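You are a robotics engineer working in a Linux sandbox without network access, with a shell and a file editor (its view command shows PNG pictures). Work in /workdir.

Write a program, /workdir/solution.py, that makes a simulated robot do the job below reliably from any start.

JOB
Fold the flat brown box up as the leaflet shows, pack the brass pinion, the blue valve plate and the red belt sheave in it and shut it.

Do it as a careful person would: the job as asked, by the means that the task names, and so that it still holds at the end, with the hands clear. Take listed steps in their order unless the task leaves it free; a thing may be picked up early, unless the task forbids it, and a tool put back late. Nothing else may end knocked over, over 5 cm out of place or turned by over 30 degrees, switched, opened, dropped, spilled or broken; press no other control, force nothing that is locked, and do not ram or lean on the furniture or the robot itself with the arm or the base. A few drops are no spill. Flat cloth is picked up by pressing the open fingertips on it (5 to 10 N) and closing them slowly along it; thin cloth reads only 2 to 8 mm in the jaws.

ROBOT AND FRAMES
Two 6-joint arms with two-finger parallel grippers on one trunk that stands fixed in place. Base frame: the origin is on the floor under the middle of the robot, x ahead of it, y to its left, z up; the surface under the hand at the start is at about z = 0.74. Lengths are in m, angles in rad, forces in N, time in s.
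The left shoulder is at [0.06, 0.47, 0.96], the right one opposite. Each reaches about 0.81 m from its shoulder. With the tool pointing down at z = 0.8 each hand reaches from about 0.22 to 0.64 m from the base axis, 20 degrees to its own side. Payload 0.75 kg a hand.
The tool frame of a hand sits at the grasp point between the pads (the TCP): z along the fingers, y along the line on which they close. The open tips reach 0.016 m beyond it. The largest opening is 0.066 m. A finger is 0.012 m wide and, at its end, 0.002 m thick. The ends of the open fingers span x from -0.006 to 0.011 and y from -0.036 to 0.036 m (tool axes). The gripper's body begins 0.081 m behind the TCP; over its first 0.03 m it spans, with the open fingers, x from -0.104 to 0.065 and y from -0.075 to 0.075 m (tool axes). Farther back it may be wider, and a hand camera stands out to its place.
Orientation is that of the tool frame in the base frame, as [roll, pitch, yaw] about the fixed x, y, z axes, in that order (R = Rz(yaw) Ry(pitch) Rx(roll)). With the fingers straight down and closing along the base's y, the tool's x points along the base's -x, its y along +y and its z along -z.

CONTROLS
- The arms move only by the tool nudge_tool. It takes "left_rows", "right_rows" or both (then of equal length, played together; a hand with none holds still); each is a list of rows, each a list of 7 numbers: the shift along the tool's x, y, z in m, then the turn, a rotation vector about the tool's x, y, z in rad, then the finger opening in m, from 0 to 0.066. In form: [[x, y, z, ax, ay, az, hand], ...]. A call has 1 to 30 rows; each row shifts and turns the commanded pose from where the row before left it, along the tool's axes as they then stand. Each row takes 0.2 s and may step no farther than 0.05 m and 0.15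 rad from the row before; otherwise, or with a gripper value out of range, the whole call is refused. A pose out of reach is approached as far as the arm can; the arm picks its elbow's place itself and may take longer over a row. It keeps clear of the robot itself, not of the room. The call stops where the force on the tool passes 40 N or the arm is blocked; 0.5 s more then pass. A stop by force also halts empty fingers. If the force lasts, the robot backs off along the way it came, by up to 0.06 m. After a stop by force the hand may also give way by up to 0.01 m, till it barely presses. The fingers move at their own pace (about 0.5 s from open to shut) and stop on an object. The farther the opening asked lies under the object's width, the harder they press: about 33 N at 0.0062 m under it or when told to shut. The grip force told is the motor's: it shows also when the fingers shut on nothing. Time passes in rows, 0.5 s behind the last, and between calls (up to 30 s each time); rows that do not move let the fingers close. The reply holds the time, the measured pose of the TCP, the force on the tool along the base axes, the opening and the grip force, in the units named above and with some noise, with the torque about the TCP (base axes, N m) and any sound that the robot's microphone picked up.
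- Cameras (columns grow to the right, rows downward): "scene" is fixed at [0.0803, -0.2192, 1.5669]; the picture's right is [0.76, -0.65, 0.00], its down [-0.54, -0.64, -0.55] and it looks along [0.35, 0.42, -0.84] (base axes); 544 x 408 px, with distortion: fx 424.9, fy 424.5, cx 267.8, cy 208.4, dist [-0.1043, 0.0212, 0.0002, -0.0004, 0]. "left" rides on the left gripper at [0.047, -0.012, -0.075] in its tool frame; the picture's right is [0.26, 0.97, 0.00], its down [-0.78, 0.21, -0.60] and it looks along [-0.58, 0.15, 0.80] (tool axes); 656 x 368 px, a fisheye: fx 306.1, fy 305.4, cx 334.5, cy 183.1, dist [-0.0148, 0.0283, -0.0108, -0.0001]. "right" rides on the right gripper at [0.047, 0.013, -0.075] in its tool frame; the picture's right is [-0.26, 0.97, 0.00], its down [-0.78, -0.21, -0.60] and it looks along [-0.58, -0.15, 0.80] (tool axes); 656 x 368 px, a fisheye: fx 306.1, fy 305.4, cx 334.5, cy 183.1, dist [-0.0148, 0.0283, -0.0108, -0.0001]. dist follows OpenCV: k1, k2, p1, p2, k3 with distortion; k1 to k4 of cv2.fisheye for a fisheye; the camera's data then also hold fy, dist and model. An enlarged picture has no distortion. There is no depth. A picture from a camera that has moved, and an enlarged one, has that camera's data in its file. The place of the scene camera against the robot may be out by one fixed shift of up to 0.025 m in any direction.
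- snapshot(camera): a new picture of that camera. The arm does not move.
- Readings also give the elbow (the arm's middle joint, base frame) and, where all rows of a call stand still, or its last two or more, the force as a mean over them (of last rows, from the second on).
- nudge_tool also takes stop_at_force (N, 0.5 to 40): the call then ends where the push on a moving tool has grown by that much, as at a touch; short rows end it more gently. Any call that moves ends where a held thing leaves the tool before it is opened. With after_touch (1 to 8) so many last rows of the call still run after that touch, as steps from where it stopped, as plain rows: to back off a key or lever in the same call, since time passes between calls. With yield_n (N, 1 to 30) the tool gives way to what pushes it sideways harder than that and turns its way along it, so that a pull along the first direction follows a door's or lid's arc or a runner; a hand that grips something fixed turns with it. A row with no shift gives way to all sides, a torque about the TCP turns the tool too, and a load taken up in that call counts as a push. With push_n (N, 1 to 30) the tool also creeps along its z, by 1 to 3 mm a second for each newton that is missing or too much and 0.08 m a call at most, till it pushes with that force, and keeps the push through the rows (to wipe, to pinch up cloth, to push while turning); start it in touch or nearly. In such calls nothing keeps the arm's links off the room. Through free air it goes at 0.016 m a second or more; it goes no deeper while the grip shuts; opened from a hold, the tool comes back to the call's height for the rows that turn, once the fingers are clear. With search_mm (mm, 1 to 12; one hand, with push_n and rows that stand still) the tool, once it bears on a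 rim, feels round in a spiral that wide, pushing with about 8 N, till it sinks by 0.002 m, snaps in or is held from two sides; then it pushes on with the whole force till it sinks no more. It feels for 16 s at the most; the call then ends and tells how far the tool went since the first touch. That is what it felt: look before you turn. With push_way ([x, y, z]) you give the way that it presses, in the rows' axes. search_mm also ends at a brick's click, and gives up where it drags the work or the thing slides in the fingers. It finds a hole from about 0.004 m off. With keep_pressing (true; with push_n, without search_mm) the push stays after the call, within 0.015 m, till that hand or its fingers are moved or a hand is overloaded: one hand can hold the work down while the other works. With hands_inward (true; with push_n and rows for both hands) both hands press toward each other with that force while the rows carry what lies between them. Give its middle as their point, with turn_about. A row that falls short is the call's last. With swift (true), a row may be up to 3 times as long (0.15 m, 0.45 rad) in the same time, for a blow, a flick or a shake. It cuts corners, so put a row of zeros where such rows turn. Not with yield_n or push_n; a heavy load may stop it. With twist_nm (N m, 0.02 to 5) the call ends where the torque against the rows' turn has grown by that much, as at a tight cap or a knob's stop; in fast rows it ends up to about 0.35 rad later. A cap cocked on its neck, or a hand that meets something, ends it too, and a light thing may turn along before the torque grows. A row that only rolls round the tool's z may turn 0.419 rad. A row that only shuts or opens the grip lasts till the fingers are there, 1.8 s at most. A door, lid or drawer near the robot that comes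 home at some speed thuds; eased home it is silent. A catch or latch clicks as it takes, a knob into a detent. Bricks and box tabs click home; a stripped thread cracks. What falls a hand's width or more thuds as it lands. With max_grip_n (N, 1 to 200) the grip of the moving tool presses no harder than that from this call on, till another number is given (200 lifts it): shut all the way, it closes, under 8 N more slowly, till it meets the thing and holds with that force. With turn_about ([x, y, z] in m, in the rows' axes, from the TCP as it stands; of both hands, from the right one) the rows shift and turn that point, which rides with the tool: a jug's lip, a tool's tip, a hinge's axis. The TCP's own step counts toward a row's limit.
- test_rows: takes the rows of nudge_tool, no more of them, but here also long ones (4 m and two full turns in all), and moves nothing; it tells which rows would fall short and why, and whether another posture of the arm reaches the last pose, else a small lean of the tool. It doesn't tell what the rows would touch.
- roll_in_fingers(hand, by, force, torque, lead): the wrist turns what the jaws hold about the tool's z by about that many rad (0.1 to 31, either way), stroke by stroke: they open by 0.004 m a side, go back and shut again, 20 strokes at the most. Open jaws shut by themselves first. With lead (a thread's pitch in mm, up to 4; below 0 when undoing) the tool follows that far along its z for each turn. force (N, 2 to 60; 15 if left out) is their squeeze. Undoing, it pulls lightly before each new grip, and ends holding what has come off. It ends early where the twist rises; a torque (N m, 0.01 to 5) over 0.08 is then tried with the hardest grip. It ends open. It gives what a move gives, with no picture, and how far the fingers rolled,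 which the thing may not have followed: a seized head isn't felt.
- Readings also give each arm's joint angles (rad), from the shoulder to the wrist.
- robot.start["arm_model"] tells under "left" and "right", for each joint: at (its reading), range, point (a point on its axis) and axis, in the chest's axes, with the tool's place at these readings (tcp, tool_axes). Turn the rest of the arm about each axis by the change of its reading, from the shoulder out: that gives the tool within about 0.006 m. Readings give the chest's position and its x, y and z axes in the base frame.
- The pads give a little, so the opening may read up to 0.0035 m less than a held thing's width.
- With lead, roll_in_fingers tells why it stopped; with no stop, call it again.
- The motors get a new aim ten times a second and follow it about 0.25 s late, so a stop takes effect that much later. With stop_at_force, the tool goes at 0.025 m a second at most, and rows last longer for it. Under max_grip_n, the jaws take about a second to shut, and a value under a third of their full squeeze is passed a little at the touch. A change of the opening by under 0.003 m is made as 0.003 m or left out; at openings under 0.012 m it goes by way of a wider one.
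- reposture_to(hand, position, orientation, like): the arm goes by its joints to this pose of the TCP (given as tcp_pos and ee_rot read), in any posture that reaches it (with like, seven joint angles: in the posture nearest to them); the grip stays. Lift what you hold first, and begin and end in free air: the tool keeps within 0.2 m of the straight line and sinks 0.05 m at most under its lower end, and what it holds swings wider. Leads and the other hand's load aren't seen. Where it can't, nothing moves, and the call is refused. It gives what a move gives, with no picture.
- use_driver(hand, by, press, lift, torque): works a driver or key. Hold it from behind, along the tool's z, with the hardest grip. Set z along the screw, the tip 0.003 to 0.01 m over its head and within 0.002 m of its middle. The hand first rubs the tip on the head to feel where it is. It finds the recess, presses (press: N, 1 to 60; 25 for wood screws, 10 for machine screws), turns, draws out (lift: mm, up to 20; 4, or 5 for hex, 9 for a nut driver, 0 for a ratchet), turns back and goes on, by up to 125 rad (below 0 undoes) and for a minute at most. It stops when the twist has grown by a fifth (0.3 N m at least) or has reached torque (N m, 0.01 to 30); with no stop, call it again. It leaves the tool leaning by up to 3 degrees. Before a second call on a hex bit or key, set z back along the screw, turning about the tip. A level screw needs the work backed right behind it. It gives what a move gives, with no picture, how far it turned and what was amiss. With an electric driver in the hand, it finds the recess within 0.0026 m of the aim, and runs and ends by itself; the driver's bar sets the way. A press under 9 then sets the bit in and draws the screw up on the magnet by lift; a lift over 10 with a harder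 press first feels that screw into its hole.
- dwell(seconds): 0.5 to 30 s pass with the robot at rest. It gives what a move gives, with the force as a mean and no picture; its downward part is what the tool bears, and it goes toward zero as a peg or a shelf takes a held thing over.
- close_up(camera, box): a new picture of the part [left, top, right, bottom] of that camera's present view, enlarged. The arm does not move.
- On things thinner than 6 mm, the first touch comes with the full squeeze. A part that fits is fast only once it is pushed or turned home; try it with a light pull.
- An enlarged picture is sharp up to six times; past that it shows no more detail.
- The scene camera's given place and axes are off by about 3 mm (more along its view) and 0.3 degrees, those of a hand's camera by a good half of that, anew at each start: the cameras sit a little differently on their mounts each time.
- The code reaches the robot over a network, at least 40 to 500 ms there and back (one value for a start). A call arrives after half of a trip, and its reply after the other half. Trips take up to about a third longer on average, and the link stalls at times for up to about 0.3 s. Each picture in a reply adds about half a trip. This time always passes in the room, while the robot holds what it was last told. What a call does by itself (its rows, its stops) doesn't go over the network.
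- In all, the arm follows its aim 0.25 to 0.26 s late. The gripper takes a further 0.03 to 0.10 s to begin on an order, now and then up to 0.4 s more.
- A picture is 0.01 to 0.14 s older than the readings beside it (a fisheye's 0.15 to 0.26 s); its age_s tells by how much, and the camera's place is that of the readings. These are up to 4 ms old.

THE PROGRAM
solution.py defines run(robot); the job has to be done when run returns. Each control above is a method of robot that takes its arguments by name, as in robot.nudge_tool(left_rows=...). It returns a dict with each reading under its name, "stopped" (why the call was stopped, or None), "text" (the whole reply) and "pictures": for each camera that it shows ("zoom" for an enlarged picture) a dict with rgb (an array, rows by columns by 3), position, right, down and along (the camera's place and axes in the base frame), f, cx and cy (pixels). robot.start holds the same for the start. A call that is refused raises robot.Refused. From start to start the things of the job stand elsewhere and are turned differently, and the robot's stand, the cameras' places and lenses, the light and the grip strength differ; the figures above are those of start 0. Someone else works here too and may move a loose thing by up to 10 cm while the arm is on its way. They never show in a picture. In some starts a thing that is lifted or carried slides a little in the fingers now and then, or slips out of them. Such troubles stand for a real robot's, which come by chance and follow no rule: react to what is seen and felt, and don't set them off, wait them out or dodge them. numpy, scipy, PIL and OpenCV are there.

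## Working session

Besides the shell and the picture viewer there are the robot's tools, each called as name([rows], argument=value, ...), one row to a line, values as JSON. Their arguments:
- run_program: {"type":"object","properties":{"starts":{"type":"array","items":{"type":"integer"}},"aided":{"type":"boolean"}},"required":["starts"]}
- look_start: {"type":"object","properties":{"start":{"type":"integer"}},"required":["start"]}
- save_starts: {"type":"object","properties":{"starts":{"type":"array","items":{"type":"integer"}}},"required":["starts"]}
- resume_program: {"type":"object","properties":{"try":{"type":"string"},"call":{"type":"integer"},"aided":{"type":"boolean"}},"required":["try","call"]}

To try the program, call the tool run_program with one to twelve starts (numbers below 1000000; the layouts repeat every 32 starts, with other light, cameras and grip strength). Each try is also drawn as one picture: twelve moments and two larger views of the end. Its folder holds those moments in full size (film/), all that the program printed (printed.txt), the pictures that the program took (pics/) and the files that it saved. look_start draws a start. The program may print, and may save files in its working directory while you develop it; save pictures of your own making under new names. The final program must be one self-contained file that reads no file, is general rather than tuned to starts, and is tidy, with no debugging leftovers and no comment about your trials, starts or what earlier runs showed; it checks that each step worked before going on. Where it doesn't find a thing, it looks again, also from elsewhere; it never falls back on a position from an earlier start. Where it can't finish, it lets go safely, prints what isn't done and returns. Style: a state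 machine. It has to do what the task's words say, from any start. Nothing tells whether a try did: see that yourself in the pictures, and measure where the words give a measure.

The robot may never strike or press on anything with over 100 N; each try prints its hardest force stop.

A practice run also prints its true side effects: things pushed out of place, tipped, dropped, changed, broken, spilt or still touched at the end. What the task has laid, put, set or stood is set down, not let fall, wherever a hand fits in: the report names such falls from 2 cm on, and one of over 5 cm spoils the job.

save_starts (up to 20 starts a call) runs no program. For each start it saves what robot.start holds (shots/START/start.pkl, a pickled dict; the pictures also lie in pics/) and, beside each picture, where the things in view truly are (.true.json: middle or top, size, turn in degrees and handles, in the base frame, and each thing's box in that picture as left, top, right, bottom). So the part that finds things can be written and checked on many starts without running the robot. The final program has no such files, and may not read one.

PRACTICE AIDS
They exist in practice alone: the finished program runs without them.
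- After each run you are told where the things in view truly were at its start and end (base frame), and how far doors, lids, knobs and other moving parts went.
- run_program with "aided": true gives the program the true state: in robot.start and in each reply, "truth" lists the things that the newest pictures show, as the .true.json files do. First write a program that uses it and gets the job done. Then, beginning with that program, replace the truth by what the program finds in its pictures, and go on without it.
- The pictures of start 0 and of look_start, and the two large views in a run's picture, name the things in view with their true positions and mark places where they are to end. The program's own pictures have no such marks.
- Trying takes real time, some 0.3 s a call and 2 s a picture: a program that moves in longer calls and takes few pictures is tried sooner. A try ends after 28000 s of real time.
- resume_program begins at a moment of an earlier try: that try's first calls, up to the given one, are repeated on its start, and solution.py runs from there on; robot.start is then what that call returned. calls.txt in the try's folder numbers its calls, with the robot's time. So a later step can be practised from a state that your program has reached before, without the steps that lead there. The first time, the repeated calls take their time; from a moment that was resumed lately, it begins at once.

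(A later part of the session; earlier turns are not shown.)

run_program(starts=[8,1,2], aided=true)

```text
start 8: the program ran to its end; ended at 622 s after 316 calls; force stops 0; side effects: none; picture: runs/073_start8/film.png
truly, at the start (base frame, m): flat brown box middle [0.468, 0.15, 0.741], turned 29.0 degrees; brass pinion middle [0.416, -0.27, 0.749], turned 176.0 degrees; flat brown box inside top [0.467, 0.151, 0.743], turned 29.0 degrees; blue valve plate middle [0.653, -0.144, 0.749], turned 161.0 degrees; red belt sheave middle [0.4, -0.167, 0.749], turned -12.0 degrees; flat brown box left front ear middle [0.418, 0.005, 0.741], turned to -0.0 degrees (shut 90.0, open 0.0); flat brown box left side middle [0.368, 0.094, 0.741], turned to 0.0 degrees (shut 90.0, open 0.0); flat brown box left back ear middle [0.32, 0.18, 0.741], turned to 0.0 degrees (shut 90.0, open 0.0); flat brown box back wall middle [0.419, 0.236, 0.741], turned to -0.0 degrees (shut 90.0, open 0.0); flat brown box inner wall middle [0.542, 0.018, 0.741], turned to 0.0 degrees (shut 90.0, open 0.0); flat brown box left lid wing middle [0.281, 0.27, 0.741], turned to 0.0 degrees (shut 90.0, open 0.0); flat brown box wall top middle [0.529, 0.041, 0.741], turned to -0.0 degrees (shut 90.0, open 0.0); flat brown box front wall middle [0.517, 0.063, 0.741], turned to -0.0 degrees (shut 90.0, open 0.0); flat brown box lid middle [0.373, 0.318, 0.741], turned to 0.0 degrees (shut 90.0, open 0.0); flat brown box right side middle [0.567, 0.206, 0.741], turned to 0.0 degrees (shut 90.0, open 0.0); flat brown box right back ear middle [0.519, 0.292, 0.741], turned to 0.0 degrees (shut 90.0, open 0.0)
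truly, at the end (base frame, m): flat brown box middle [0.395, -0.034, 0.741], turned 3.0 degrees; brass pinion middle [0.367, -0.081, 0.752], turned -121.0 degrees; flat brown box inside top [0.395, -0.033, 0.743], turned 3.0 degrees; blue valve plate middle [0.429, -0.068, 0.752], turned -87.0 degrees; red belt sheave middle [0.364, -0.032, 0.752], turned 37.0 degrees; flat brown box lid flap middle [0.383, 0.206, 0.864], turned to 1.0 degrees (shut 90.0, open 0.0); flat brown box wall top middle [0.399, -0.108, 0.787], turned to 79.8 degrees (shut 90.0, open 0.0); flat brown box front wall middle [0.399, -0.111, 0.764], turned to 89.5 degrees (shut 90.0, open 0.0); flat brown box inner wall middle [0.399, -0.104, 0.766], turned to 100.0 degrees (shut 90.0, open 0.0); flat brown box left front ear middle [0.337, -0.111, 0.764], turned to 89.6 degrees (shut 90.0, open 0.0); flat brown box lid middle [0.387, 0.138, 0.806], turned to 15.0 degrees (shut 90.0, open 0.0); flat brown box right lid wing middle [0.49, 0.145, 0.808], turned to 0.0 degrees (shut 90.0, open 0.0); flat brown box left lid wing middle [0.282, 0.135, 0.808], turned to 0.1 degrees (shut 90.0, open 0.0); flat brown box left side middle [0.304, -0.039, 0.764], turned to 90.9 degrees (shut 90.0, open 0.0); flat brown box right side middle [0.486, -0.03, 0.764], turned to 91.7 degrees (shut 90.0, open 0.0); flat brown box left back ear middle [0.326, 0.037, 0.764], turned to 87.6 degrees (shut 90.0, open 0.0)
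truly, parts that move: flat brown box left front ear turns from 90 (shut) to 0 (open) degrees: -0 at the start, -45.3 to 157.8 on the way, 89.6 at the end; flat brown box left side turns from 90 (shut) to 0 (open) degrees: 0 at the start, 0 to 150.9 on the way, 90.9 at the end; flat brown box left back ear turns from 90 (shut) to 0 (open) degrees: 0 at the start, -45.2 to 154.7 on the way, 87.6 at the end; flat brown box back wall turns from 90 (shut) to 0 (open) degrees: -0 at the start, -0 to 76.2 on the way, 32.1 at the end; flat brown box inner wall turns from 90 (shut) to 0 (open) degrees: 0 at the start, -0.2 to 101.2 on the way, 100 at the end; flat brown box left lid wing turns from 90 (shut) to 0 (open) degrees: 0 at the start, 0 to 0.1 on the way, 0.1 at the end; flat brown box wall top turns from 90 (shut) to 0 (open) degrees: -0 at the start, -0.1 to 79.8 on the way, 79.8 at the end; flat brown box front wall turns from 90 (shut) to 0 (open) degrees: -0 at the start, -0 to 90.5 on the way, 89.5 at the end
Trying to slide the box into reach: the box does not slide into place
Trying to turn in the back ears: the far back ear did not turn in
Trying to fold the lid's wings: the right arm does not reach [ 0.747 -0.005  0.82 ]
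Trying to fold the lid's wings: the right arm does not reach [ 0.743 -0.072  0.82 ]
Trying to fold the lid's wings: the right arm does not reach [ 0.744 -0.071  0.82 ]
Trying to fold the lid's wings: the right arm does not reach [ 0.744 -0.07   0.82 ]
Not done: fold the lid's wings, fold the lid's flap, shut the lid
fS=92 nS=91 fFE=90 nFE=90 fBE=89 nBE=88 FW=90 WT=80 IW=100 BW=32 L=15 fW=0 nW=0 FL=1 real 1338

start 1: the program ran to its end; ended at 562 s after 314 calls; force stops 0; side effects: none; picture: runs/073_start1/film.png
truly, at the start (base frame, m): flat brown box middle [0.405, 0.091, 0.741], turned 23.0 degrees; brass pinion middle [0.319, -0.123, 0.749], turned 133.0 degrees; flat brown box inside top [0.404, 0.093, 0.743], turned 23.0 degrees; blue valve plate middle [0.579, -0.146, 0.749], turned 159.0 degrees; red belt sheave middle [0.48, -0.099, 0.749], turned 8.0 degrees; flat brown box back wall middle [0.367, 0.183, 0.741], turned to -0.0 degrees (shut 90.0, open 0.0); flat brown box left front ear middle [0.338, -0.046, 0.741], turned to -0.0 degrees (shut 90.0, open 0.0); flat brown box inner wall middle [0.462, -0.048, 0.741], turned to 0.0 degrees (shut 90.0, open 0.0); flat brown box right side middle [0.51, 0.135, 0.741], turned to 0.0 degrees (shut 90.0, open 0.0); flat brown box left side middle [0.299, 0.048, 0.741], turned to 0.0 degrees (shut 90.0, open 0.0); flat brown box wall top middle [0.453, -0.024, 0.741], turned to -0.0 degrees (shut 90.0, open 0.0); flat brown box right back ear middle [0.472, 0.226, 0.741], turned to 0.0 degrees (shut 90.0, open 0.0); flat brown box left back ear middle [0.262, 0.139, 0.741], turned to 0.0 degrees (shut 90.0, open 0.0); flat brown box front wall middle [0.443, 0.0, 0.741],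 turned to -0.0 degrees (shut 90.0, open 0.0); flat brown box lid middle [0.331, 0.27, 0.741], turned to -0.0 degrees (shut 90.0, open 0.0); flat brown box right front ear middle [0.549, 0.041, 0.741], turned to -0.0 degrees (shut 90.0, open 0.0)
truly, at the end (base frame, m): flat brown box middle [0.392, -0.003, 0.741], turned -3.0 degrees; brass pinion middle [0.319, -0.227, 0.749], turned 123.0 degrees; flat brown box inside top [0.392, -0.001, 0.743], turned -3.0 degrees; blue valve plate middle [0.556, -0.225, 0.749], turned -154.0 degrees; red belt sheave middle [0.438, -0.224, 0.749], turned -1.0 degrees; flat brown box lid flap middle [0.405, 0.234, 0.857], turned to 1.4 degrees (shut 90.0, open 0.0); flat brown box wall top middle [0.388, -0.077, 0.787], turned to 81.6 degrees (shut 90.0, open 0.0); flat brown box front wall middle [0.388, -0.08, 0.764], turned to 89.4 degrees (shut 90.0, open 0.0); flat brown box inner wall middle [0.389, -0.073, 0.765], turned to 97.4 degrees (shut 90.0, open 0.0); flat brown box lid middle [0.401, 0.17, 0.795], turned to 38.5 degrees (shut 90.0, open 0.0); flat brown box left front ear middle [0.326, -0.073, 0.764], turned to 89.6 degrees (shut 90.0, open 0.0); flat brown box left lid wing middle [0.297, 0.177, 0.797], turned to 0.0 degrees (shut 90.0, open 0.0); flat brown box right lid wing middle [0.505, 0.167, 0.797], turned to -1.4 degrees (shut 90.0, open 0.0); flat brown box left side middle [0.301, 0.002, 0.764], turned to 90.3 degrees (shut 90.0, open 0.0); flat brown box right side middle [0.483, -0.008, 0.764], turned to 91.0 degrees (shut 90.0, open 0.0); flat brown box back wall middle [0.397, 0.096, 0.744], turned to 5.1 degrees (shut 90.0, open 0.0)
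truly, parts that move: flat brown box back wall turns from 90 (shut) to 0 (open) degrees: -0 at the start, -0 to 5.2 on the way, 5.1 at the end; flat brown box left front ear turns from 90 (shut) to 0 (open) degrees: -0 at the start, -46.1 to 157.6 on the way, 89.6 at the end; flat brown box inner wall turns from 90 (shut) to 0 (open) degrees: 0 at the start, 0 to 105 on the way, 97.4 at the end; flat brown box right side turns from 90 (shut) to 0 (open) degrees: 0 at the start, 0 to 157.9 on the way, 91 at the end; flat brown box left side turns from 90 (shut) to 0 (open) degrees: 0 at the start, 0 to 151 on the way, 90.3 at the end; flat brown box wall top turns from 90 (shut) to 0 (open) degrees: -0 at the start, -0.1 to 97.7 on the way, 81.6 at the end; flat brown box right back ear turns from 90 (shut) to 0 (open) degrees: 0 at the start, -65.9 to 0.1 on the way, -11.2 at the end; flat brown box left back ear turns from 90 (shut) to 0 (open) degrees: 0 at the start, -46.1 to 155.6 on the way, 86.3 at the end
Trying to slide the box into reach: the box does not slide into place
Trying to turn in the front ears: the far front ear did not turn in
Trying to raise the back wall: the back wall did not come up
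Trying to raise the back wall: the back wall did not come up
Trying to raise the back wall: the back wall did not come up
Trying to raise the back wall: the back wall did not come up
Not done: raise the back wall, pack the three parts, fold the lid's wings, fold the lid's flap, shut the lid
fS=91 nS=90 fFE=90 nFE=90 fBE=-11 nBE=86 FW=89 WT=82 IW=97 BW=5 L=38 fW=-1 nW=0 FL=1 real 1266

start 2: the program ran to its end; ended at 746 s after 305 calls; force stops 0; side effects: none; picture: runs/073_start2/film.png
truly, at the start (base frame, m): flat brown box middle [0.41, 0.209, 0.741], turned 17.0 degrees; brass pinion middle [0.513, -0.178, 0.749], turned -158.0 degrees; flat brown box inside top [0.409, 0.21, 0.743], turned 17.0 degrees; blue valve plate middle [0.365, -0.1, 0.749], turned 62.0 degrees; red belt sheave middle [0.365, -0.229, 0.749], turned 7.0 degrees; flat brown box left front ear middle [0.33, 0.078, 0.741], turned to -0.0 degrees (shut 90.0, open 0.0); flat brown box left side middle [0.3, 0.175, 0.741], turned to 0.0 degrees (shut 90.0, open 0.0); flat brown box front wall middle [0.438, 0.114, 0.741], turned to -0.0 degrees (shut 90.0, open 0.0); flat brown box wall top middle [0.446, 0.089, 0.741], turned to -0.0 degrees (shut 90.0, open 0.0); flat brown box inner wall middle [0.453, 0.064, 0.741], turned to 0.0 degrees (shut 90.0, open 0.0); flat brown box left back ear middle [0.272, 0.27, 0.741], turned to 0.0 degrees (shut 90.0, open 0.0); flat brown box back wall middle [0.381, 0.303, 0.741], turned to -0.0 degrees (shut 90.0, open 0.0); flat brown box right front ear middle [0.548, 0.144, 0.741], turned to -0.0 degrees (shut 90.0, open 0.0); flat brown box right side middle [0.519, 0.242, 0.741], turned to 0.0 degrees (shut 90.0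, open 0.0); flat brown box left lid wing middle [0.253, 0.366, 0.741], turned to 0.0 degrees (shut 90.0, open 0.0); flat brown box right back ear middle [0.49, 0.336, 0.741], turned to 0.0 degrees (shut 90.0, open 0.0)
truly, at the end (base frame, m): flat brown box middle [0.394, -0.019, 0.741], turned 1.0 degrees; flat brown box wall top middle [0.396, -0.093, 0.787], turned to 89.4 degrees (shut 90.0, open 0.0); flat brown box lid flap middle [0.395, -0.085, 0.773], turned to 88.1 degrees (shut 90.0, open 0.0); flat brown box front wall middle [0.396, -0.096, 0.764], turned to 89.3 degrees (shut 90.0, open 0.0); flat brown box lid middle [0.394, -0.012, 0.789], turned to 91.1 degrees (shut 90.0, open 0.0); flat brown box left lid wing middle [0.308, -0.018, 0.772], turned to 93.8 degrees (shut 90.0, open 0.0); flat brown box left side middle [0.303, -0.022, 0.764], turned to 91.5 degrees (shut 90.0, open 0.0); flat brown box right side middle [0.485, -0.017, 0.764], turned to 91.6 degrees (shut 90.0, open 0.0); flat brown box back wall middle [0.392, 0.058, 0.764], turned to 87.1 degrees (shut 90.0, open 0.0); flat brown box left back ear middle [0.327, 0.052, 0.763], turned to 89.4 degrees (shut 90.0, open 0.0)
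truly, parts that move: flat brown box left front ear turns from 90 (shut) to 0 (open) degrees: -0 at the start, -50.7 to 160.9 on the way, 89.6 at the end; flat brown box left side turns from 90 (shut) to 0 (open) degrees: 0 at the start, 0 to 152.2 on the way, 91.5 at the end; flat brown box front wall turns from 90 (shut) to 0 (open) degrees: -0 at the start, -0 to 90.6 on the way, 89.3 at the end; flat brown box wall top turns from 90 (shut) to 0 (open) degrees: -0 at the start, -0.1 to 90.6 on the way, 89.4 at the end; flat brown box inner wall turns from 90 (shut) to 0 (open) degrees: 0 at the start, 0 to 102.6 on the way, 89.7 at the end; flat brown box left back ear turns from 90 (shut) to 0 (open) degrees: 0 at the start, -50.6 to 159.2 on the way, 89.4 at the end; flat brown box back wall turns from 90 (shut) to 0 (open) degrees: -0 at the start, -0.1 to 90.6 on the way, 87.1 at the end; flat brown box right front ear turns from 90 (shut) to 0 (open) degrees: -0 at the start, -69.6 to 153.2 on the way, 89.6 at the end
Trying to turn in the back ears: the far back ear did not turn in
Trying to roll the front wall over the ears: the front wall's tabs did not click home
The box is folded, packed and shut.
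fS=92 nS=92 fFE=90 nFE=90 fBE=90 nBE=89 FW=89 WT=89 IW=90 BW=87 L=91 fW=97 nW=94 FL=88 real 1745
```

```bash
cd /workdir; dev/out 073_start8 . 170
```

```text
## call 0 FIND real 0
   share 1.1391160942832765
look 4 [388, 255, 304] m0.01 t=4 d[-1  1]0 @[0.468, 0.15]29
look 8 [326, 212, 262] m0.01 t=12 d[0 1]0 @[0.468, 0.15]29
look 12 [332, 193, 170] m0.00 t=22 d[1 1]0 @[0.468, 0.15]29
look 16 [349, 231, 352] m0.00 t=28 d[1 1]0 @[0.468, 0.15]29
## call 16 CLEAR real 44
  seen 19 brass [0.416, -0.27] 0.27 0.84[ 5 -2] | blue [0.653, -0.144] 0.24 0.49 | red [0.4, -0.167] 0.00 0.65[ 4 -1]
  seen 22 brass [0.416, -0.27] 0.90[3 1] 0.84[ 3 -2] | blue [0.653, -0.144] 0.86[4 2]7 0.49 | red [0.4, -0.167] 0.87[2 0] 0.69[ 4 -2]
  seen 25 brass [0.416, -0.27] 0.91[3 1] 0.85[ 3 -3] | blue [0.653, -0.144] 0.90[4 1]7 0.49 | red [0.4, -0.167] 0.89[2 0] 0.67[ 4 -2]
   down @=[0.468, 0.15]29 | r [-217 -241  4] e[-4 2 -2] F[-2 0 2] g66.0
   shut  | r [-216 -243  4] e[-3 1 -2] F[-4 1 5] g48.5
   set  | r [-321 -260  4] e[-4 -2 -2] F[0 1 2] g48.5
  seen 31 brass [0.416, -0.27] 0.43 0.84[ 4 -3] | blue [0.653, -0.144] 0.89[2 1]10 0.50 | red [0.316, -0.232] 0.88[ 2 -1] 0.42
  seen 34 brass [0.416, -0.27] 0.43 0.83[ 4 -2] | blue [0.653, -0.144] 0.88[2 1]1 0.51[ 4 -1]-2 | red [0.316, -0.232] 0.00 0.42
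  seen 37 brass [0.416, -0.27] 0.00 0.84[ 3 -2] | blue [0.565, -0.165] 0.83[1 0]3 0.09 | red [0.316, -0.232] 0.00 0.42
  seen 40 brass [0.416, -0.27] 0.54[5 2] 0.85[ 3 -2] | blue [0.565, -0.165] 0.87[2 1]0 0.09 | red [0.316, -0.232] 0.00 0.41
   down  | r [-70 -324  4] e[-2 0 -2] F[-4 0 3] g66.0
   shut  | r [-70 -325  4] e[-1 0 -2] F[-12 -1  3] g39.8
   set  | r [-112 -377  4] e[-3 0 -2] F[3 0 6] g39.8
  seen 46 brass [0.416, -0.27] 0.23 0.84[ 3 -2] | blue [0.553, -0.233] 0.88[2 1]2 0.84[ 4 -1]-4 | red [0.316, -0.232] 0.00 0.43
## call 46 PLACE real 130
look 50 [369, 111, 42] m0.06 t=98 d[1 3]0 @[0.468, 0.15]29
look 55 [294, 136, 35] m0.01 t=106 d[2 3]0 @[0.393, 0.095]32
look 59 [340, 85, 67] m0.04 t=114 d[2 2]0 @[0.393, 0.095]32
look 64 [317, 161, 97] m0.08 t=121 d[1 3]0 @[0.4, 0.086]20
look 68 [376, 104, 79] m0.05 t=127 d[2 2]0 @[0.4, 0.086]20
look 73 [323, 157, 103] m0.06 t=134 d[1 2]0 @[0.396, 0.087]14
look 77 [374, 111, 79] m0.05 t=140 d[2 2]0 @[0.396, 0.087]14
look 82 [323, 155, 101] m0.05 t=147 d[1 2]-0 @[0.394, 0.087]12
look 86 [371, 137, 76] m0.06 t=153 d[2 2]-0 @[0.394, 0.087]12
look 91 [320, 155, 97] m0.04 t=159 d[1 2]-0 @[0.392, 0.087]10
!! Trying to slide the box into reach: the box does not slide into place
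look 95 [213, 234, 205] m0.00 t=166 d[1 2]-0 @[0.392, 0.087]10
## call 95 PLACE real 304
look 99 [371, 136, 66] m0.05 t=174 d[2 2]-0 @[0.392, 0.087]10
look 104 [322, 149, 93] m0.04 t=180 d[1 3]0 @[0.391, 0.088]8
look 108 [369, 134, 66] m0.06 t=186 d[1 2]0 @[0.391, 0.088]8
look 113 [330, 145, 91] m0.03 t=192 d[2 2]-0 @[0.389, 0.087]6
look 117 [359, 134, 65] m0.05 t=198 d[2 2]-0 @[0.389, 0.087]6
look 122 [338, 147, 92] m0.02 t=204 d[1 2]-0 @[0.387, 0.088]4
look 126 [357, 135, 64] m0.06 t=210 d[2 2]0 @[0.387, 0.088]4
look 131 [340, 145, 93] m0.01 t=216 d[1 2]1 @[0.387, 0.087]2
## call 131 FAR_SIDE real 434
look 135 [311, 139, 63] m0.00 t=224 d[1 2]1 @[0.386, 0.087]2
   lifted fS=31 @=[0.384, 0.087]3 | l [96 5 33] e[-1 3 -2] F[20 -5 -3] g66.0
look 140 [269, 96, 59] m0.01 t=234 d[1 2]1 @[0.384, 0.087]3 fS=10/11
   short 6.1 fS=141 fFE=-13 fBE=-13 | l [32 46 34] e[2 -1 6] F[5 -1 11] g66.0
   short 3.6 fS=145 fFE=-24 fBE=-24 | l [31 46 32] e[0 -1 4] F[4 2 13] g66.0
   short 1.9 fS=148 fFE=-30 fBE=-30 | l [30 46 30] e[0 -1 2] F[8 -2 14] g66.0
   short -1.2 fS=152 fFE=-49 fBE=-49 | l [28 46 28] e[-2 -1 0] F[6 -1 12] g66.0
   peak fS=158 fFE=-69 fBE=-66 | l [26 47 25] e[-4 0 -3] F[7 -1 9] g66.0
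look 150 [291, 115, 80] m0.00 t=256 d[2 2]0 @[0.384, 0.087]4 fS=93/94 fFE=-37/-37 fBE=-35/-36
## call 150 NEAR_SIDE real 530
look 155 [356, 227, 112] m0.02 t=268 d[1 2]-0 @[0.413, 0.085]5
   lifted fS=92 nS=36 fFE=-37 fBE=-35 @=[0.413, 0.085]5 | l [-96  1 35] e[1 1 1] F[-14  3 -1] g66.0
look 160 [345, 146, 96] m0.00 t=278 d[2 2]-0 @[0.413, 0.085]5 nS=14/14
   short 3.6 nS=145 nFE=-23 nBE=-23 | l [-31 45 30] e[-1 -1 3] F[-8 5 14] g66.0
   short 2.7 nS=147 nFE=-28 nBE=-28 | l [-31 45 30] e[-1 -1 3] F[-6 1 13] g66.0
   short 2.4 nFE=-31 nBE=-31 | l [-31 45 29] e[0 -1 3] F[-4 -3 12] g66.0
   short 2.3 nFE=-33 nBE=-33 | l [-31 45 29] e[0 -1 2] F[-5 -1 13] g65.8
   peak nS=151 nFE=-45 nBE=-45 | l [-30 46 27] e[0 0 1] F[-4 -2 11] g65.8
look 170 [377, 204, 56] m0.00 t=300 d[1 1]-0 @[0.414, 0.086]5 nS=89/90 nFE=-21/-22 nBE=-21/-22
## call 170 BACK_EARS real 635
look 174 [346, 191, 84] m0.00 t=308 d[2 2]-0 @[0.399, 0.077]4
   ear nS=83 nFE=-21 nBE=154 @=[0.399, 0.077]4 | l [-52 42 26] e[-3 -1 0] F[-2 6 4] g36.0
look 180 [425, 179, 88] m0.00 t=323 d[2 2]0 @[0.399, 0.077]4 nS=82/82 nBE=88/84(6)
   ear fS=121 fBE=-8 nBE=88 | l [57 47 28] e[8 3 2] F[-6 5 3] g36.2
look 186 [277, 100, 93] m0.01 t=338 d[1 1]1 @[0.396, 0.08]6 fBE=-6/-7 nBE=88/87
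!! Trying to turn in the back ears: the far back ear did not turn in
look 190 [186, 288, 235] m0.00 t=347 d[2 3]1 @[0.396, 0.08]6
## call 190 BACK_EARS real 737
look 195 [331, 162, 97] m0.00 t=357 d[2 2]1 @[0.396, 0.081]6
   ear fS=84 fBE=158 @=[0.396, 0.081]6 | l [54 44 25] e[5 0 -1] F[-6 6 3] g36.0
look 201 [271, 120, 90] m0.00 t=372 d[2 2]1 @[0.396, 0.081]6 fS=84/85 fBE=90/87(6)
## call 201 FRONT_EARS real 796
look 206 [452, 67, 88] m0.01 t=382 d[2 2]-0 @[0.387, 0.02]7
   ear nFE=158 fBE=90 @=[0.387, 0.02]7 | r [-51 -36 24] e[-6 1 -2] F[7 6 -3] g36.0
look 212 [416, 68, 155] m0.01 t=396 d[2 2]-0 @[0.387, 0.02]7 nFE=90/91(6)
   ear fFE=154 nFE=90 | r [52 -37 27] e[4 -2 1] F[-9 -6 2] g36.0
look 218 [367, 66, 136] m0.01 t=411 d[2 2]-0 @[0.387, 0.02]7 fFE=86/84(4) nFE=90/86
## call 218 FRONT_WALL real 889
look 222 [365, 71, 135] m0.02 t=419 d[1 1]-0 @[0.383, 0.05]7
look 227 [359, 74, 138] m0.01 t=433 d[1 1]-0 @[0.383, 0.05]7 fS=92/92 nS=90/90
   lifted fS=92 nS=90 fFE=86 FW=3 WT=10 IW=10 @=[0.383, 0.05]7 | r [ 3 -138  31] e[-1 2 1] F[-1 -16 -3] g66.0
   kinked FW=11 WT=56 IW=14 | r [ 3 -101  69] e[-2 8 4] F[-5 -10  3] g66.0
look 233 [347, 73, 130] m0.02 t=446 d[1 2]-0 @[0.383, 0.05]7 WT=25/23 IW=-0/2
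   HALT stopped in row 15 (right hand): the held [('left', [-1.0, 2.0, 4.0], 0.0), ('right', [3.0, 4.0, -0.0], 26.0)]
   rolled nS=92 fFE=90 FW=87 WT=70 IW=80 | r [-2 -66 18] e[-2 -2 -5] F[0 0 3] g26.2
   seated FW=90 WT=79 IW=101 | l [1 40 5] e[-1 -1 0] F[-3 2 30] g0.0 | r [0 -74  9] e[0 -1 -1] F[-7 -9 23] g9.0
   HEARD 238 click, click
look 241 [401, 75, 85] m0.01 t=468 d[1 1]-0 @[0.383, 0.051]7 fFE=90/84 FW=90/90 WT=79/80 IW=100/100
## call 241 BACK_WALL real 1033
look 246 [301, 174, 40] m0.04 t=480 d[2 1]0 @[0.388, -0.011]6
   lifted BW=6 L=29 FL=4 @=[0.388, -0.011]6 | l [6 238 122] e[1 -6 2] F[2 6 -2] g66.0
   top BW=76 L=44 FL=1 @=[0.389, -0.011]6T3 | l [1 -19 202] e[1 1 -8] F[-5 8 0] g65.5 | r [-2 -76 49] e[-2 -3 -1] F[-2 -1 19] g0.0
look 256 [233, 204, 104] m0.00 t=516 d[2 1]0 @[0.389, -0.011]6 TILT2 BW=34/39 L=21/17
## call 256 PACK real 1147
look 260 [180, 87, 263] m0.07 t=525 d[2 1]0 @[0.389, -0.011]6
  seen 262 brass [0.416, -0.27] 0.41 0.84[ 4 -2] | blue [0.553, -0.233] 0.88[4 1]-1 0.82[ 4 -1]-4 | red [0.316, -0.232] 0.00 0.89[ 3 -2]
  seen 265 brass [0.416, -0.27] 0.89[3 1] 0.84[ 4 -2] | blue [0.553, -0.233] 0.91[2 0]-1 0.83[ 4 -1]-4 | red [0.316, -0.232] 0.00 0.89[ 3 -2]
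   down L=20 | l [-2 271 174] e[0 3 2] F[7 -2 -3] g65.5 | r [ 0 -260  4] e[-2 0 -2] F[-1 -1 3] g65.5
   shut  | l [-2 271 174] e[0 3 2] F[6 -3 -3] g65.5 | r [ 0 -260  4] e[-2 0 -2] F[0 -1 3] g45.7
   set  | l [-2 271 174] e[0 3 2] F[5 -3 -2] g65.5 | r [-31 -30  6] e[1 -2 -3] F[2 1 8] g45.7
  seen 271 brass [0.362, -0.043] 0.76[ 2 -2] 0.45 | blue [0.553, -0.233] 0.00 0.81[ 5 -1]-4 | red [0.316, -0.232] 0.00 0.89[ 3 -2]
  seen 274 brass [0.362, -0.043] 0.44 0.44 | blue [0.553, -0.233] 0.88[2 1]-1 0.83[ 4 -1]-4 | red [0.316, -0.232] 0.00 0.89[ 3 -2]
   down  | l [-2 271 174] e[0 3 2] F[6 -3 -2] g65.5 | r [138 -238  3] e[-4 -1 -3] F[-4 -1 3] g65.8
   shut  | l [-2 271 174] e[0 3 2] F[5 -3 -2] g65.5 | r [137 -240  2] e[-4 -3 -4] F[-7 -2 4] g39.8
   set  | l [-2 271 174] e[0 3 2] F[5 -2 -3] g65.5 | r [32 0 4] e[-3 0 -5] F[-7 -6 5] g39.8
  seen 280 brass [0.362, -0.043] 0.48 0.45 | blue [0.421, -0.004] 0.69[3 0]-1 0.00 | red [0.316, -0.232] 0.00 0.89[ 3 -2]
  seen 283 brass [0.362, -0.043] 0.43 0.45 | blue [0.421, -0.004] 0.35 0.00 | red [0.316, -0.232] 0.88[ 3 -1] 0.89[ 3 -2]
   down  | l [-2 271 175] e[0 3 2] F[7 -2 -3] g65.5 | r [-96 -211  4] e[-2 1 -1] F[1 0 3] g65.8
   shut  | l [-2 271 175] e[0 3 2] F[6 -3 -2] g65.5 | r [-98 -211  4] e[-4 1 -2] F[-3 -1 3] g48.5
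   set  | l [-2 271 174] e[0 3 2] F[6 -3 -2] g65.5 | r [-31 26  7] e[1 -4 -2] F[-2 -3 8] g48.5
  seen 289 brass [0.362, -0.043] 0.62[2 1] 0.45 | blue [0.421, -0.004] 0.63[4 3]-7 0.00 | red [0.356, 0.012] 0.89[1 1] 0.00
## call 289 WINGS real 1270
look 297 [32, 39, 0] m0.98 t=597 d[324 -35]-26 @[0.395, -0.034]3 BW=32/62 L=15/37(3)
look 297 [32, 39, 0] m0.98 t=597 d[324 -35]-26 @[0.395, -0.034]3
!! Trying to fold the lid's wings: the right arm does not reach [ 0.747 -0.005  0.82 ]
look 304 [43, 0, 56] m0.35 t=608 d[355  35]-9 @[0.395, -0.034]3
look 304 [43, 0, 56] m0.35 t=608 d[355  35]-9 @[0.395, -0.034]3
## call 304 WINGS real 1318
!! Trying to fold the lid's wings: the right arm does not reach [ 0.743 -0.072  0.82 ]
look 308 [43, 0, 55] m0.05 t=613 d[356  36]-8 @[0.395, -0.034]3
## call 308 WINGS real 1325
!! Trying to fold the lid's wings: the right arm does not reach [ 0.744 -0.071  0.82 ]
look 312 [44, 0, 56] m0.05 t=617 d[355  36]-8 @[0.395, -0.034]3
## call 312 WINGS real 1331
!! Trying to fold the lid's wings: the right arm does not reach [ 0.744 -0.07   0.82 ]
look 316 [44, 0, 56] m0.05 t=620 d[355  36]-8 @[0.395, -0.034]3 L=15/39
!! Not done: fold the lid's wings, fold the lid's flap, shut the lid
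!! fS=92 nS=91 fFE=90 nFE=90 fBE=89 nBE=88 FW=90 WT=80 IW=100 BW=32 L=15 fW=0 nW=0 FL=1 real 1338
```

```bash
cd /workdir && dev/out 073_start1 'PLACE' 150 | grep -v seen; ls runs/073_start8 | tr '\n' ' '
```

```text
## call 52 PLACE real 134
look 56 [356, 111, 79] m0.06 t=93 d[ 2 -6]-1 @[0.405, 0.092]23
look 61 [347, 161, 95] m0.09 t=99 d[ 3 -6]-0 @[0.395, 0.096]15
look 65 [353, 141, 79] m0.05 t=104 d[ 3 -5]-0 @[0.395, 0.096]15
look 70 [354, 157, 96] m0.07 t=109 d[ 1 -5]-1 @[0.394, 0.094]12
look 74 [365, 138, 64] m0.05 t=114 d[ 2 -5]-1 @[0.394, 0.094]12
look 79 [351, 154, 90] m0.07 t=119 d[ 1 -5]0 @[0.392, 0.094]9
look 83 [365, 138, 63] m0.06 t=124 d[ 2 -4]0 @[0.392, 0.094]9
look 88 [352, 151, 87] m0.06 t=128 d[ 2 -5]0 @[0.39, 0.094]7
look 92 [363, 139, 64] m0.06 t=133 d[ 2 -5]0 @[0.39, 0.094]7
look 97 [352, 147, 83] m0.05 t=138 d[ 1 -5]-0 @[0.389, 0.094]6
!! Trying to slide the box into reach: the box does not slide into place
look 101 [324, 238, 168] m0.00 t=143 d[ 2 -4]-0 @[0.389, 0.094]6
## call 101 PLACE real 276
look 105 [369, 138, 62] m0.06 t=150 d[ 2 -4]-0 @[0.389, 0.094]6
look 110 [349, 146, 82] m0.05 t=154 d[ 1 -5]0 @[0.388, 0.094]5
look 114 [372, 142, 63] m0.06 t=159 d[ 2 -5]0 @[0.388, 0.094]5
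look 119 [347, 144, 86] m0.04 t=163 d[ 2 -5]0 @[0.387, 0.095]4
look 123 [364, 138, 64] m0.08 t=168 d[ 2 -5]0 @[0.387, 0.095]4
look 128 [345, 146, 85] m0.04 t=172 d[ 2 -5]0 @[0.386, 0.094]3
look 132 [366, 139, 65] m0.07 t=177 d[ 3 -5]0 @[0.386, 0.094]3
look 137 [337, 144, 86] m0.03 t=181 d[ 2 -5]-1 @[0.384, 0.096]2
## call 137 FAR_SIDE real 377
look 141 [258, 140, 65] m0.00 t=188 d[ 1 -4]-1 @[0.384, 0.096]2
   lifted fS=39 @=[0.383, 0.096]2 | l [94 2 39] e[-3 0 4] F[20 -6 1] g66.0
look 146 [209, 121, 58] m0.00 t=196 d[ 1 -4]-0 @[0.383, 0.096]2 fS=15/15
   short 6.4 fS=142 fFE=-14 fBE=-14 | l [33 45 34] e[3 -2 6] F[8 -1 11] g66.0
   short 4.6 fS=144 fFE=-22 fBE=-22 | l [32 45 32] e[2 -2 4] F[8 -2 11] g66.0
   short 2.7 fS=147 fFE=-29 fBE=-29 | l [31 45 31] e[1 -2 2] F[9 0 14] g66.0
   short 0.1 fS=152 fFE=-45 fBE=-45 | l [30 45 28] e[0 -2 0] F[8 1 13] g66.0
   peak fS=158 fFE=-69 fBE=-66 | l [28 45 25] e[-3 -2 -3] F[12 -5 10] g66.0
look 156 [279, 111, 77] m0.00 t=216 d[ 2 -5]0 @[0.383, 0.096]2 fS=92/94 fFE=-36/-36 fBE=-35/-36
## call 156 NEAR_SIDE real 461
look 161 [338, 220, 106] m0.02 t=225 d[ 2 -4]0 @[0.414, 0.093]3
   lifted fS=92 nS=36 fFE=-36 fBE=-35 @=[0.416, 0.093]3 | l [-96  3 35] e[2 2 1] F[-16  5 -1] g66.0
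look 166 [326, 140, 108] m0.01 t=234 d[ 1 -4]-1 @[0.416, 0.093]3 nS=13/13
   short 3.2 nS=146 nFE=-27 nBE=-27 | l [-32 46 30] e[-2 0 3] F[-10  6 16] g66.0
   short 1.9 nS=149 nFE=-35 nBE=-35 | l [-31 46 28] e[-1 0 2] F[-5 2 13] g66.0
   short 0.6 nS=151 nFE=-44 nBE=-44 | l [-30 46 27] e[0 0 1] F[-8 2 12] g65.8
   peak nFE=-46 nBE=-46 | l [-30 46 27] e[0 1 1] F[-6 1 11] g65.8
look 175 [349, 205, 43] m0.00 t=252 d[ 2 -4]-1 @[0.416, 0.093]3 nS=89/89 nFE=-23/-23 nBE=-23/-23
## call 175 BACK_EARS real 552
look 179 [346, 199, 78] m0.00 t=259 d[ 2 -4]-0 @[0.401, 0.082]2
   ear nS=83 nFE=-23 nBE=156 @=[0.401, 0.082]2 | l [-53 40 26] e[-5 -4 0] F[1 -1 2] g35.9
look 185 [338, 191, 79] m0.00 t=272 d[ 2 -4]-0 @[0.401, 0.082]2 nS=82/82 nBE=87/85(6)
   ear fS=122 fBE=-4 nBE=87 @=[0.398, 0.083]3 | l [56 47 28] e[6 3 2] F[-6 6 3] g36.0
look 191 [264, 100, 76] m0.01 t=286 d[ 2 -5]-1 @[0.398, 0.084]4 fBE=-3/86(6)
## call 191 FRONT_EARS real 638
look 196 [335, 70, 96] m0.02 t=294 d[ 1 -5]-1 @[0.386, 0.03]4
   ear fS=92 nS=85 nFE=158 @=[0.386, 0.03]4 | r [-50 -32 26] e[-4 5 0] F[0 -2 3] g36.0
look 202 [334, 71, 139] m0.01 t=307 d[ 2 -5]-1 @[0.385, 0.03]4 nS=84/85 nFE=89/87(6)
   ear fS=94 fFE=-4 nFE=89 fBE=-8 @=[0.373, 0.025]-3 | r [58 -36 30] e[10 -1 4] F[-8 -5 2] g36.0
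look 208 [335, 76, 116] m0.04 t=320 d[ 2 -4]-0 @[0.373, 0.025]-3 fFE=2/2 fBE=-8/86
!! Trying to turn in the front ears: the far front ear did not turn in
look 212 [274, 197, 177] m0.00 t=328 d[ 2 -4]-0 @[0.374, 0.025]-3 nFE=89/85
## call 212 FRONT_EARS real 737
look 217 [327, 77, 106] m0.02 t=337 d[ 2 -4]-0 @[0.374, 0.024]-3
   ear fS=83 fFE=155 | r [54 -37 29] e[6 -1 3] F[-7 -6 3] g35.9
look 223 [323, 74, 129] m0.03 t=349 d[ 2 -5]-0 @[0.374, 0.024]-3 fS=83/83 fFE=88/88(4)
## call 223 FRONT_WALL real 789
look 227 [321, 72, 138] m0.02 t=356 d[ 2 -4]0 @[0.38, 0.054]-3
look 232 [324, 66, 118] m0.01 t=369 d[ 2 -4]-0 @[0.38, 0.054]-3 fS=92/91 nS=89/90
   lifted fS=92 nS=89 fFE=87 FW=4 WT=10 IW=10 @=[0.38, 0.055]-3 | r [ 2 -137  30] e[-3 2 0] F[-1 -16 -3] g66.0
   kinked FW=41 | r [ 0 -101  68] e[-4 9 2] F[-5 -11  2] g66.0
look 238 [326, 71, 89] m0.01 t=380 d[ 2 -5]-0 @[0.38, 0.055]-3 FW=17/7 WT=1/18
   rolled fFE=90 FW=88 WT=98 IW=48 | r [1 -66 21] e[1 -1 -1] F[-5 -9 6] g25.5
   HALT stopped in row 3 (right hand): the held  [('left', [0.0, 1.0, 2.0], 0.0), ('right', [-2.0, -1.0, -0.0], 25.0)]
   seated FW=90 WT=75 IW=105 | l [0 42 6] e[-3 -2 1] F[3 -1 29] g0.0 | r [2 -75 14] e[2 -2 4] F[-3 -6 22] g8.7
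   HEARD 244 click, click
look 247 [344, 73, 92] m0.02 t=405 d[ 2 -5]-0 @[0.38, 0.054]-3 fFE=90/85 FW=89/89 WT=81/80 IW=98/100
## call 247 BACK_WALL real 933
look 252 [279, 166, 38] m0.01 t=415 d[ 2 -5]-0 @[0.389, -0.006]-3
   lifted WT=81 IW=98 L=34 FL=5 @=[0.389, -0.007]-3 | l [2 236 121] e[-3 -8 0] F[1 7 -1] g66.0
   top fBE=-11 BW=4 L=38 @=[0.39, -0.006]-3T1 | l [-8 -21 202] e[-8 0 -8] F[-8 9 -1] g65.6 | r [-2 -74 49] e[-2 -1 -1] F[-1 1 16] g0.0
look 262 [298, 219, 91] m0.00 t=448 d[ 1 -5]-1 @[0.39, -0.006]-3 TILT1 fBE=-11/86 BW=4/7 L=38/36
!! Trying to raise the back wall: the back wall did not come up
look 266 [225, 412, 140] m0.01 t=456 d[2 3]-1 @[0.39, -0.006]-3
## call 266 BACK_WALL real 1052
look 271 [253, 143, 40] m0.09 t=465 d[ 2 -4]-1 @[0.39, -0.006]-3 BW=4/4 L=37/38
   top  | l [-3 -23 204] e[-3 -2 -7] F[-6 5 0] g65.6 | r [-3 -72 50] e[-3 1 0] F[-1 -2 19] g0.0
look 278 [285, 214, 89] m0.00 t=485 d[ 2 -5]-1 @[0.39, -0.006]-3
!! Trying to raise the back wall: the back wall did not come up
look 282 [275, 410, 209] m0.00 t=492 d[ 1 -4]-0 @[0.39, -0.006]-3
## call 282 BACK_WALL real 1123
look 287 [253, 137, 34] m0.05 t=501 d[ 2 -4]-1 @[0.39, -0.006]-3
   top  | l [-5 -22 204] e[-5 -2 -7] F[-8 8 -1] g65.6 | r [-4 -73 49] e[-4 0 -1] F[1 2 19] g0.0
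look 294 [284, 213, 83] m0.00 t=519 d[ 2 -5]-1 @[0.391, -0.005]-3 WT=81/77
!! Trying to raise the back wall: the back wall did not come up
look 298 [280, 365, 169] m0.00 t=527 d[ 2 -4]-0 @[0.391, -0.005]-3
## call 298 BACK_WALL real 1198
look 303 [252, 148, 35] m0.04 t=536 d[ 3 -4]-0 @[0.391, -0.004]-3
   top @=[0.392, -0.003]-3T1 | l [-6 -23 204] e[-6 -3 -7] F[-8 7 -1] g65.6 | r [-4 -71 50] e[-4 2 0] F[-1 -1 21] g0.0
look 310 [280, 218, 88] m0.00 t=554 d[ 2 -5]-0 @[0.392, -0.003]-3 BW=5/6
!! Trying to raise the back wall: the back wall did not come up
look 314 [265, 433, 234] m0.00 t=562 d[ 2 -4]-0 @[0.392, -0.003]-3
!! Not done: raise the back wall, pack the three parts, fold the lid's wings, fold the lid's flap, shut the lid
!! fS=91 nS=90 fFE=90 nFE=90 fBE=-11 nBE=86 FW=89 WT=82 IW=97 BW=5 L=38 fW=-1 nW=0 FL=1 real 1266
calls.txt d_004.jpg d_008.jpg d_012.jpg d_016.jpg d_050.jpg d_055.jpg d_059.jpg d_064.jpg d_068.jpg d_073.jpg d_077.jpg d_082.jpg d_086.jpg d_091.jpg d_095.jpg d_099.jpg d_104.jpg d_108.jpg d_113.jpg d_117.jpg d_122.jpg d_126.jpg d_131.jpg d_135.jpg d_140.jpg d_150.jpg d_155.jpg d_160.jpg d_170.jpg d_174.jpg d_180.jpg d_186.jpg d_190.jpg d_195.jpg d_201.jpg d_206.jpg d_212.jpg d_218.jpg d_222.jpg d_227.jpg d_233.jpg d_241.jpg d_246.jpg d_256.jpg d_260.jpg d_297.jpg d_304.jpg d_308.jpg d_312.jpg d_316.jpg film film.png log.txt pics printed.txt solution.py state_0_FIND.pkl state_131_FAR_SIDE.pkl state_150_NEAR_SIDE.pkl state_16_CLEAR.pkl state_170_BACK_EARS.pkl state_190_BACK_EARS.pkl state_201_FRONT_EARS.pkl state_218_FRONT_WALL.pkl state_241_BACK_WALL.pkl state_256_PACK.pkl state_289_WINGS.pkl state_304_WINGS.pkl state_308_WINGS.pkl state_312_WINGS.pkl state_46_PLACE.pkl state_95_PLACE.pkl 
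```

```bash
cd /workdir && dev/out 073_start2 'PLACE' 150 | grep -v -e seen -e '   down  | l' -e '   shut  |' -e '   set '
```

```text
## call 37 PLACE real 109
look 41 [296, 134, 79] m0.07 t=84 d[0 4]-0 @[0.41, 0.21]17
look 46 [374, 133, 107] m0.02 t=94 d[0 4]-1 @[0.393, 0.095]2
look 50 [329, 128, 68] m0.03 t=100 d[1 4]-1 @[0.393, 0.095]2
look 55 [344, 131, 103] m0.00 t=107 d[1 3]-0 @[0.386, 0.088]0
## call 55 FAR_SIDE real 181
look 59 [354, 138, 72] m0.00 t=115 d[1 3]-0 @[0.386, 0.088]0
   lifted fS=35 @=[0.386, 0.088]0 | l [97 3 36] e[-1 0 0] F[21 -5 -1] g66.0
look 64 [332, 121, 59] m0.00 t=125 d[0 2]-0 @[0.386, 0.088]0 fS=13/14
   short 5.3 fS=142 fFE=-15 fBE=-15 | l [33 44 33] e[3 -3 5] F[7 -1 11] g66.0
   short 3.5 fS=145 fFE=-22 fBE=-22 | l [32 45 31] e[2 -2 3] F[4 1 13] g66.0
   short 2.1 fS=147 fFE=-30 fBE=-30 | l [31 45 30] e[1 -2 2] F[8 -2 14] g66.0
   short 0.8 fS=150 fFE=-40 fBE=-40 | l [30 45 29] e[0 -2 1] F[6 0 14] g66.0
   peak fS=158 fFE=-70 fBE=-67 | l [28 45 25] e[-3 -2 -3] F[10 -3 9] g66.0
look 74 [323, 104, 79] m0.00 t=148 d[0 2]-1 @[0.385, 0.088]1 fS=93/94 fFE=-37/-36 fBE=-36/-37
## call 74 NEAR_SIDE real 270
look 79 [441, 240, 153] m0.01 t=160 d[1 3]-1 @[0.415, 0.086]2
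   lifted fS=92 nS=37 fFE=-37 fBE=-36 @=[0.416, 0.086]2 | l [-96  0 37] e[1 -1 3] F[-14  4 -2] g66.0
look 84 [348, 161, 130] m0.00 t=170 d[1 3]-1 @[0.416, 0.086]2 nS=14/14
   short 4.0 nS=146 nFE=-24 nBE=-24 | l [-33 44 30] e[-3 -1 3] F[-9 6 14] g66.0
   short 2.7 nS=148 nFE=-31 nBE=-31 | l [-32 45 29] e[-2 -1 2] F[-6 3 15] g66.0
   short 1.2 nS=150 nFE=-41 nBE=-41 | l [-32 45 27] e[-2 -1 1] F[-4 -1 13] g66.0
   short 0.6 nS=152 nFE=-48 nBE=-48 | l [-31 45 27] e[-1 -1 0] F[-7 -1 12] g65.7
   peak nFE=-51 nBE=-51 | l [-31 45 27] e[-1 -1 0] F[-6 -1 11] g65.7
look 94 [418, 202, 113] m0.00 t=193 d[1 3]-0 @[0.416, 0.086]1 nS=90/91 nFE=-26/-26 nBE=-26/-28
## call 94 BACK_EARS real 375
look 98 [437, 193, 96] m0.00 t=202 d[0 3]0 @[0.4, 0.076]0
   ear nS=83 nFE=-26 nBE=159 @=[0.4, 0.076]0 | l [-55 43 25] e[-7 -1 -1] F[1 1 1] g36.0
look 104 [340, 158, 101] m0.00 t=217 d[1 3]0 @[0.4, 0.076]0 nS=82/82 nBE=91/87(6)
   ear fS=119 fBE=-13 nBE=91 @=[0.396, 0.076]3 | l [55 47 28] e[6 3 2] F[-6 6 3] g36.0
look 110 [380, 107, 102] m0.01 t=232 d[0 3]-0 @[0.395, 0.077]4 fBE=-13/-14
!! Trying to turn in the back ears: the far back ear did not turn in
look 114 [410, 317, 249] m0.01 t=242 d[0 3]-0 @[0.395, 0.078]4
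## call 114 BACK_EARS real 495
look 119 [358, 179, 103] m0.00 t=253 d[0 2]-0 @[0.396, 0.079]4
   ear fS=84 fBE=156 @=[0.396, 0.079]4 | l [53 45 26] e[4 1 0] F[-7 5 3] g36.0
look 125 [362, 130, 96] m0.00 t=269 d[0 2]-0 @[0.396, 0.079]4 fS=84/84 fBE=89/85(6)
## call 125 FRONT_EARS real 550
look 129 [281, 69, 103] m0.00 t=278 d[0 2]0 @[0.388, 0.022]4 fBE=89/88
   ear nS=86 nFE=161 fBE=89 @=[0.388, 0.022]4 | r [-53 -32 25] e[-7 5 -1] F[1 -1 3] g36.0
look 135 [275, 70, 155] m0.00 t=294 d[0 2]0 @[0.388, 0.022]4 nS=85/86 nFE=92/87(6)
   ear fFE=153 nFE=92 | r [51 -36 27] e[4 -1 1] F[-9 -7 3] g36.0
look 141 [274, 68, 142] m0.00 t=310 d[-1  2]0 @[0.388, 0.022]4 fFE=86/87(6)
## call 141 FRONT_WALL real 649
look 145 [279, 68, 133] m0.00 t=318 d[0 2]-1 @[0.384, 0.051]5
look 150 [295, 81, 142] m0.00 t=333 d[0 1]0 @[0.384, 0.051]4 fS=92/92 nS=91/90 fFE=86/85
   lifted fS=92 nS=91 fFE=86 FW=3 WT=9 IW=9 @=[0.384, 0.051]4 | r [ 3 -138  30] e[-2 1 0] F[-2 -17 -2] g66.0
   kinked FW=12 WT=53 IW=17 | r [ 2 -101  69] e[-3 8 4] F[-5 -11  2] g66.0
look 156 [291, 81, 133] m0.00 t=347 d[-1  2]0 @[0.385, 0.051]4 WT=25/26 IW=4/3
   HALT stopped in row 15 (right hand): the held [('left', [-3.0, 2.0, 2.0], 0.0), ('right', [-0.0, -1.0, -1.0], 26.1)]
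   rolled fFE=90 nFE=90 FW=87 WT=67 IW=86 | r [-3 -66 16] e[-3 -1 -6] F[-7 -8 3] g26.4
   seated FW=90 WT=78 IW=103 | l [0 41 5] e[-1 0 0] F[2 -2 25] g0.0 | r [0 -74  9] e[0 -1 -1] F[-5 -8 22] g8.7
look 165 [261, 80, 57] m0.00 t=376 d[0 2]-1 @[0.385, 0.051]5 fFE=90/85 nFE=90/86 FW=90/60(5) WT=78/46(7) IW=101/63(7)
!! Trying to roll the front wall over the ears: the front wall's tabs did not click home
look 169 [492, 232, 342] m0.03 t=385 d[-1  1]-1 @[0.385, 0.051]5 FW=90/90 WT=78/50 IW=101/44
## call 169 FRONT_WALL real 824
look 174 [394, 78, 358] m0.00 t=396 d[0 2]-1 @[0.385, 0.05]5
look 180 [387, 81, 120] m0.00 t=415 d[-1  1]-0 @[0.385, 0.05]4 nFE=90/84
   rolled IW=100 | r [-2 -68 13] e[-2 -3 -9] F[-8 -9 1] g25.8
   HEARD 183 click, click
   seated WT=80 | l [-1 38 5] e[-1 -1 0] F[0 -1 28] g0.0 | r [1 -73  5] e[1 0 -5] F[-4 -6 19] g8.7
look 187 [356, 80, 98] m0.01 t=436 d[-1  2]-1 @[0.385, 0.05]5 nBE=91/89 WT=79/80 IW=100/100
## call 187 BACK_WALL real 938
look 192 [365, 184, 58] m0.00 t=448 d[-1  1]-1 @[0.388, -0.008]4
   lifted L=28 FL=4 @=[0.388, -0.009]4 | l [4 238 123] e[-1 -6 3] F[2 7 -2] g66.0
   top L=32 FL=1 @=[0.388, -0.008]4T2 | l [-2 -20 203] e[-2 1 -8] F[-7 10 0] g66.0 | r [1 -76 50] e[1 -3 0] F[1 -1 18] g0.0
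look 202 [338, 184, 113] m0.00 t=486 d[0 1]-1 @[0.388, -0.008]4 TILT1 BW=0/41 L=14/14
## call 202 PACK real 1058
look 206 [330, 158, 243] m0.02 t=495 d[-1  3]-0 @[0.388, -0.008]4 BW=39/40
   down BW=39 L=14 | l [-2 264 172] e[-2 0 -1] F[7 -4 -1] g66.0 | r [115 -238  2] e[-3 -1 -3] F[-3 -2 4] g65.7
## call 235 WINGS real 1188
look 240 [347, 115, 102] m0.02 t=574 d[-1  1]0 @[0.41, -0.131]3 BW=36/35
look 246 [373, 151, 96] m0.01 t=592 d[-1  1]-1 @[0.415, -0.13]3 BW=-0/-0 L=0/1
   lifted BW=0 L=0 fW=33 @=[0.416, -0.129]3 | l [86 194 30] e[0 1 -3] F[23 -5 -2] g66.0
look 251 [362, 127, 95] m0.00 t=603 d[-2  0]-1 @[0.416, -0.129]3 fW=12/10
   short -3.0 fW=164 | l [47 222 16] e[0 1 -3] F[2 -1 5] g30.0
   peak fW=170 | l [45 222 13] e[-1 1 -6] F[5 -3 3] g30.0
look 258 [310, 145, 90] m0.00 t=622 d[-2  0]-1 @[0.416, -0.129]3 WT=79/78 fW=98/99
look 262 [302, 128, 91] m0.00 t=627 d[-2 -1]-1 @[0.416, -0.129]3
   lifted fW=98 nW=42 | l [-83 191 35] e[4 -1 3] F[-15  7 -1] g66.0
look 267 [291, 116, 79] m0.00 t=638 d[-2  1]-0 @[0.416, -0.13]2 nW=18/15
   short -1.3 nW=162 | l [-51 220 15] e[-4 -1 -3] F[-8 6 5] g30.3
   peak  | l [-51 219 15] e[-4 -1 -3] F[-8 5 5] g30.3
look 274 [376, 104, 77] m0.00 t=656 d[-2  0]-0 @[0.416, -0.13]2 nW=95/94
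## call 274 FLAP real 1494
look 279 [266, 117, 70] m0.01 t=666 d[-2  0]0 @[0.416, -0.13]2
   lifted nW=95 FL=40 | l [10 264 36] e[0 -1 3] F[-4 17 1] g66.0
look 284 [176, 109, 69] m0.00 t=677 d[-2  0]-0 @[0.415, -0.13]2 FL=32/30
   short -2.4 FL=99 | l [38 252 33] e[-2 -2 0] F[-8 11 2] g24.9
   peak  | l [38 252 33] e[-2 -3 0] F[-7 10 1] g24.9
look 290 [179, 160, 69] m0.00 t=692 d[-2  0]-0 @[0.415, -0.13]2 FL=57/57
## call 290 SHUT real 1609
look 295 [546, 272, 96] m0.02 t=704 d[-1  1]-0 @[0.391, -0.012]2 BW=4/4 L=4/4
   swung 62.6 BW=91 L=60 FL=56 @=[0.393, -0.023]1 | l [-4 -16 96] e[-4 -2 -2] F[1 -1 5] g0.0 | r [-4 -122 140] e[-4 1 -1] F[-6 -5 -1] g36.0
   in nBE=89 BW=85 L=78 FL=125 | l [-5 73 32] e[-5 -6 0] F[-4 7 -1] g0.0 | r [0 -43 69] e[0 4 4] F[1 -4 7] g36.9
   down WT=91 IW=90 BW=87 L=91 FL=87 @=[0.394, -0.019]1 | l [-4 75 30] e[-4 -4 -2] F[0 0 2] g0.0
   shut [  -848.      0.  -1352.  -3246.  -5061.  -6872. -22838.]
!! The box is folded, packed and shut.
!! fS=92 nS=92 fFE=90 nFE=90 fBE=90 nBE=89 FW=89 WT=89 IW=90 BW=87 L=91 fW=97 nW=94 FL=88 real 1745
```

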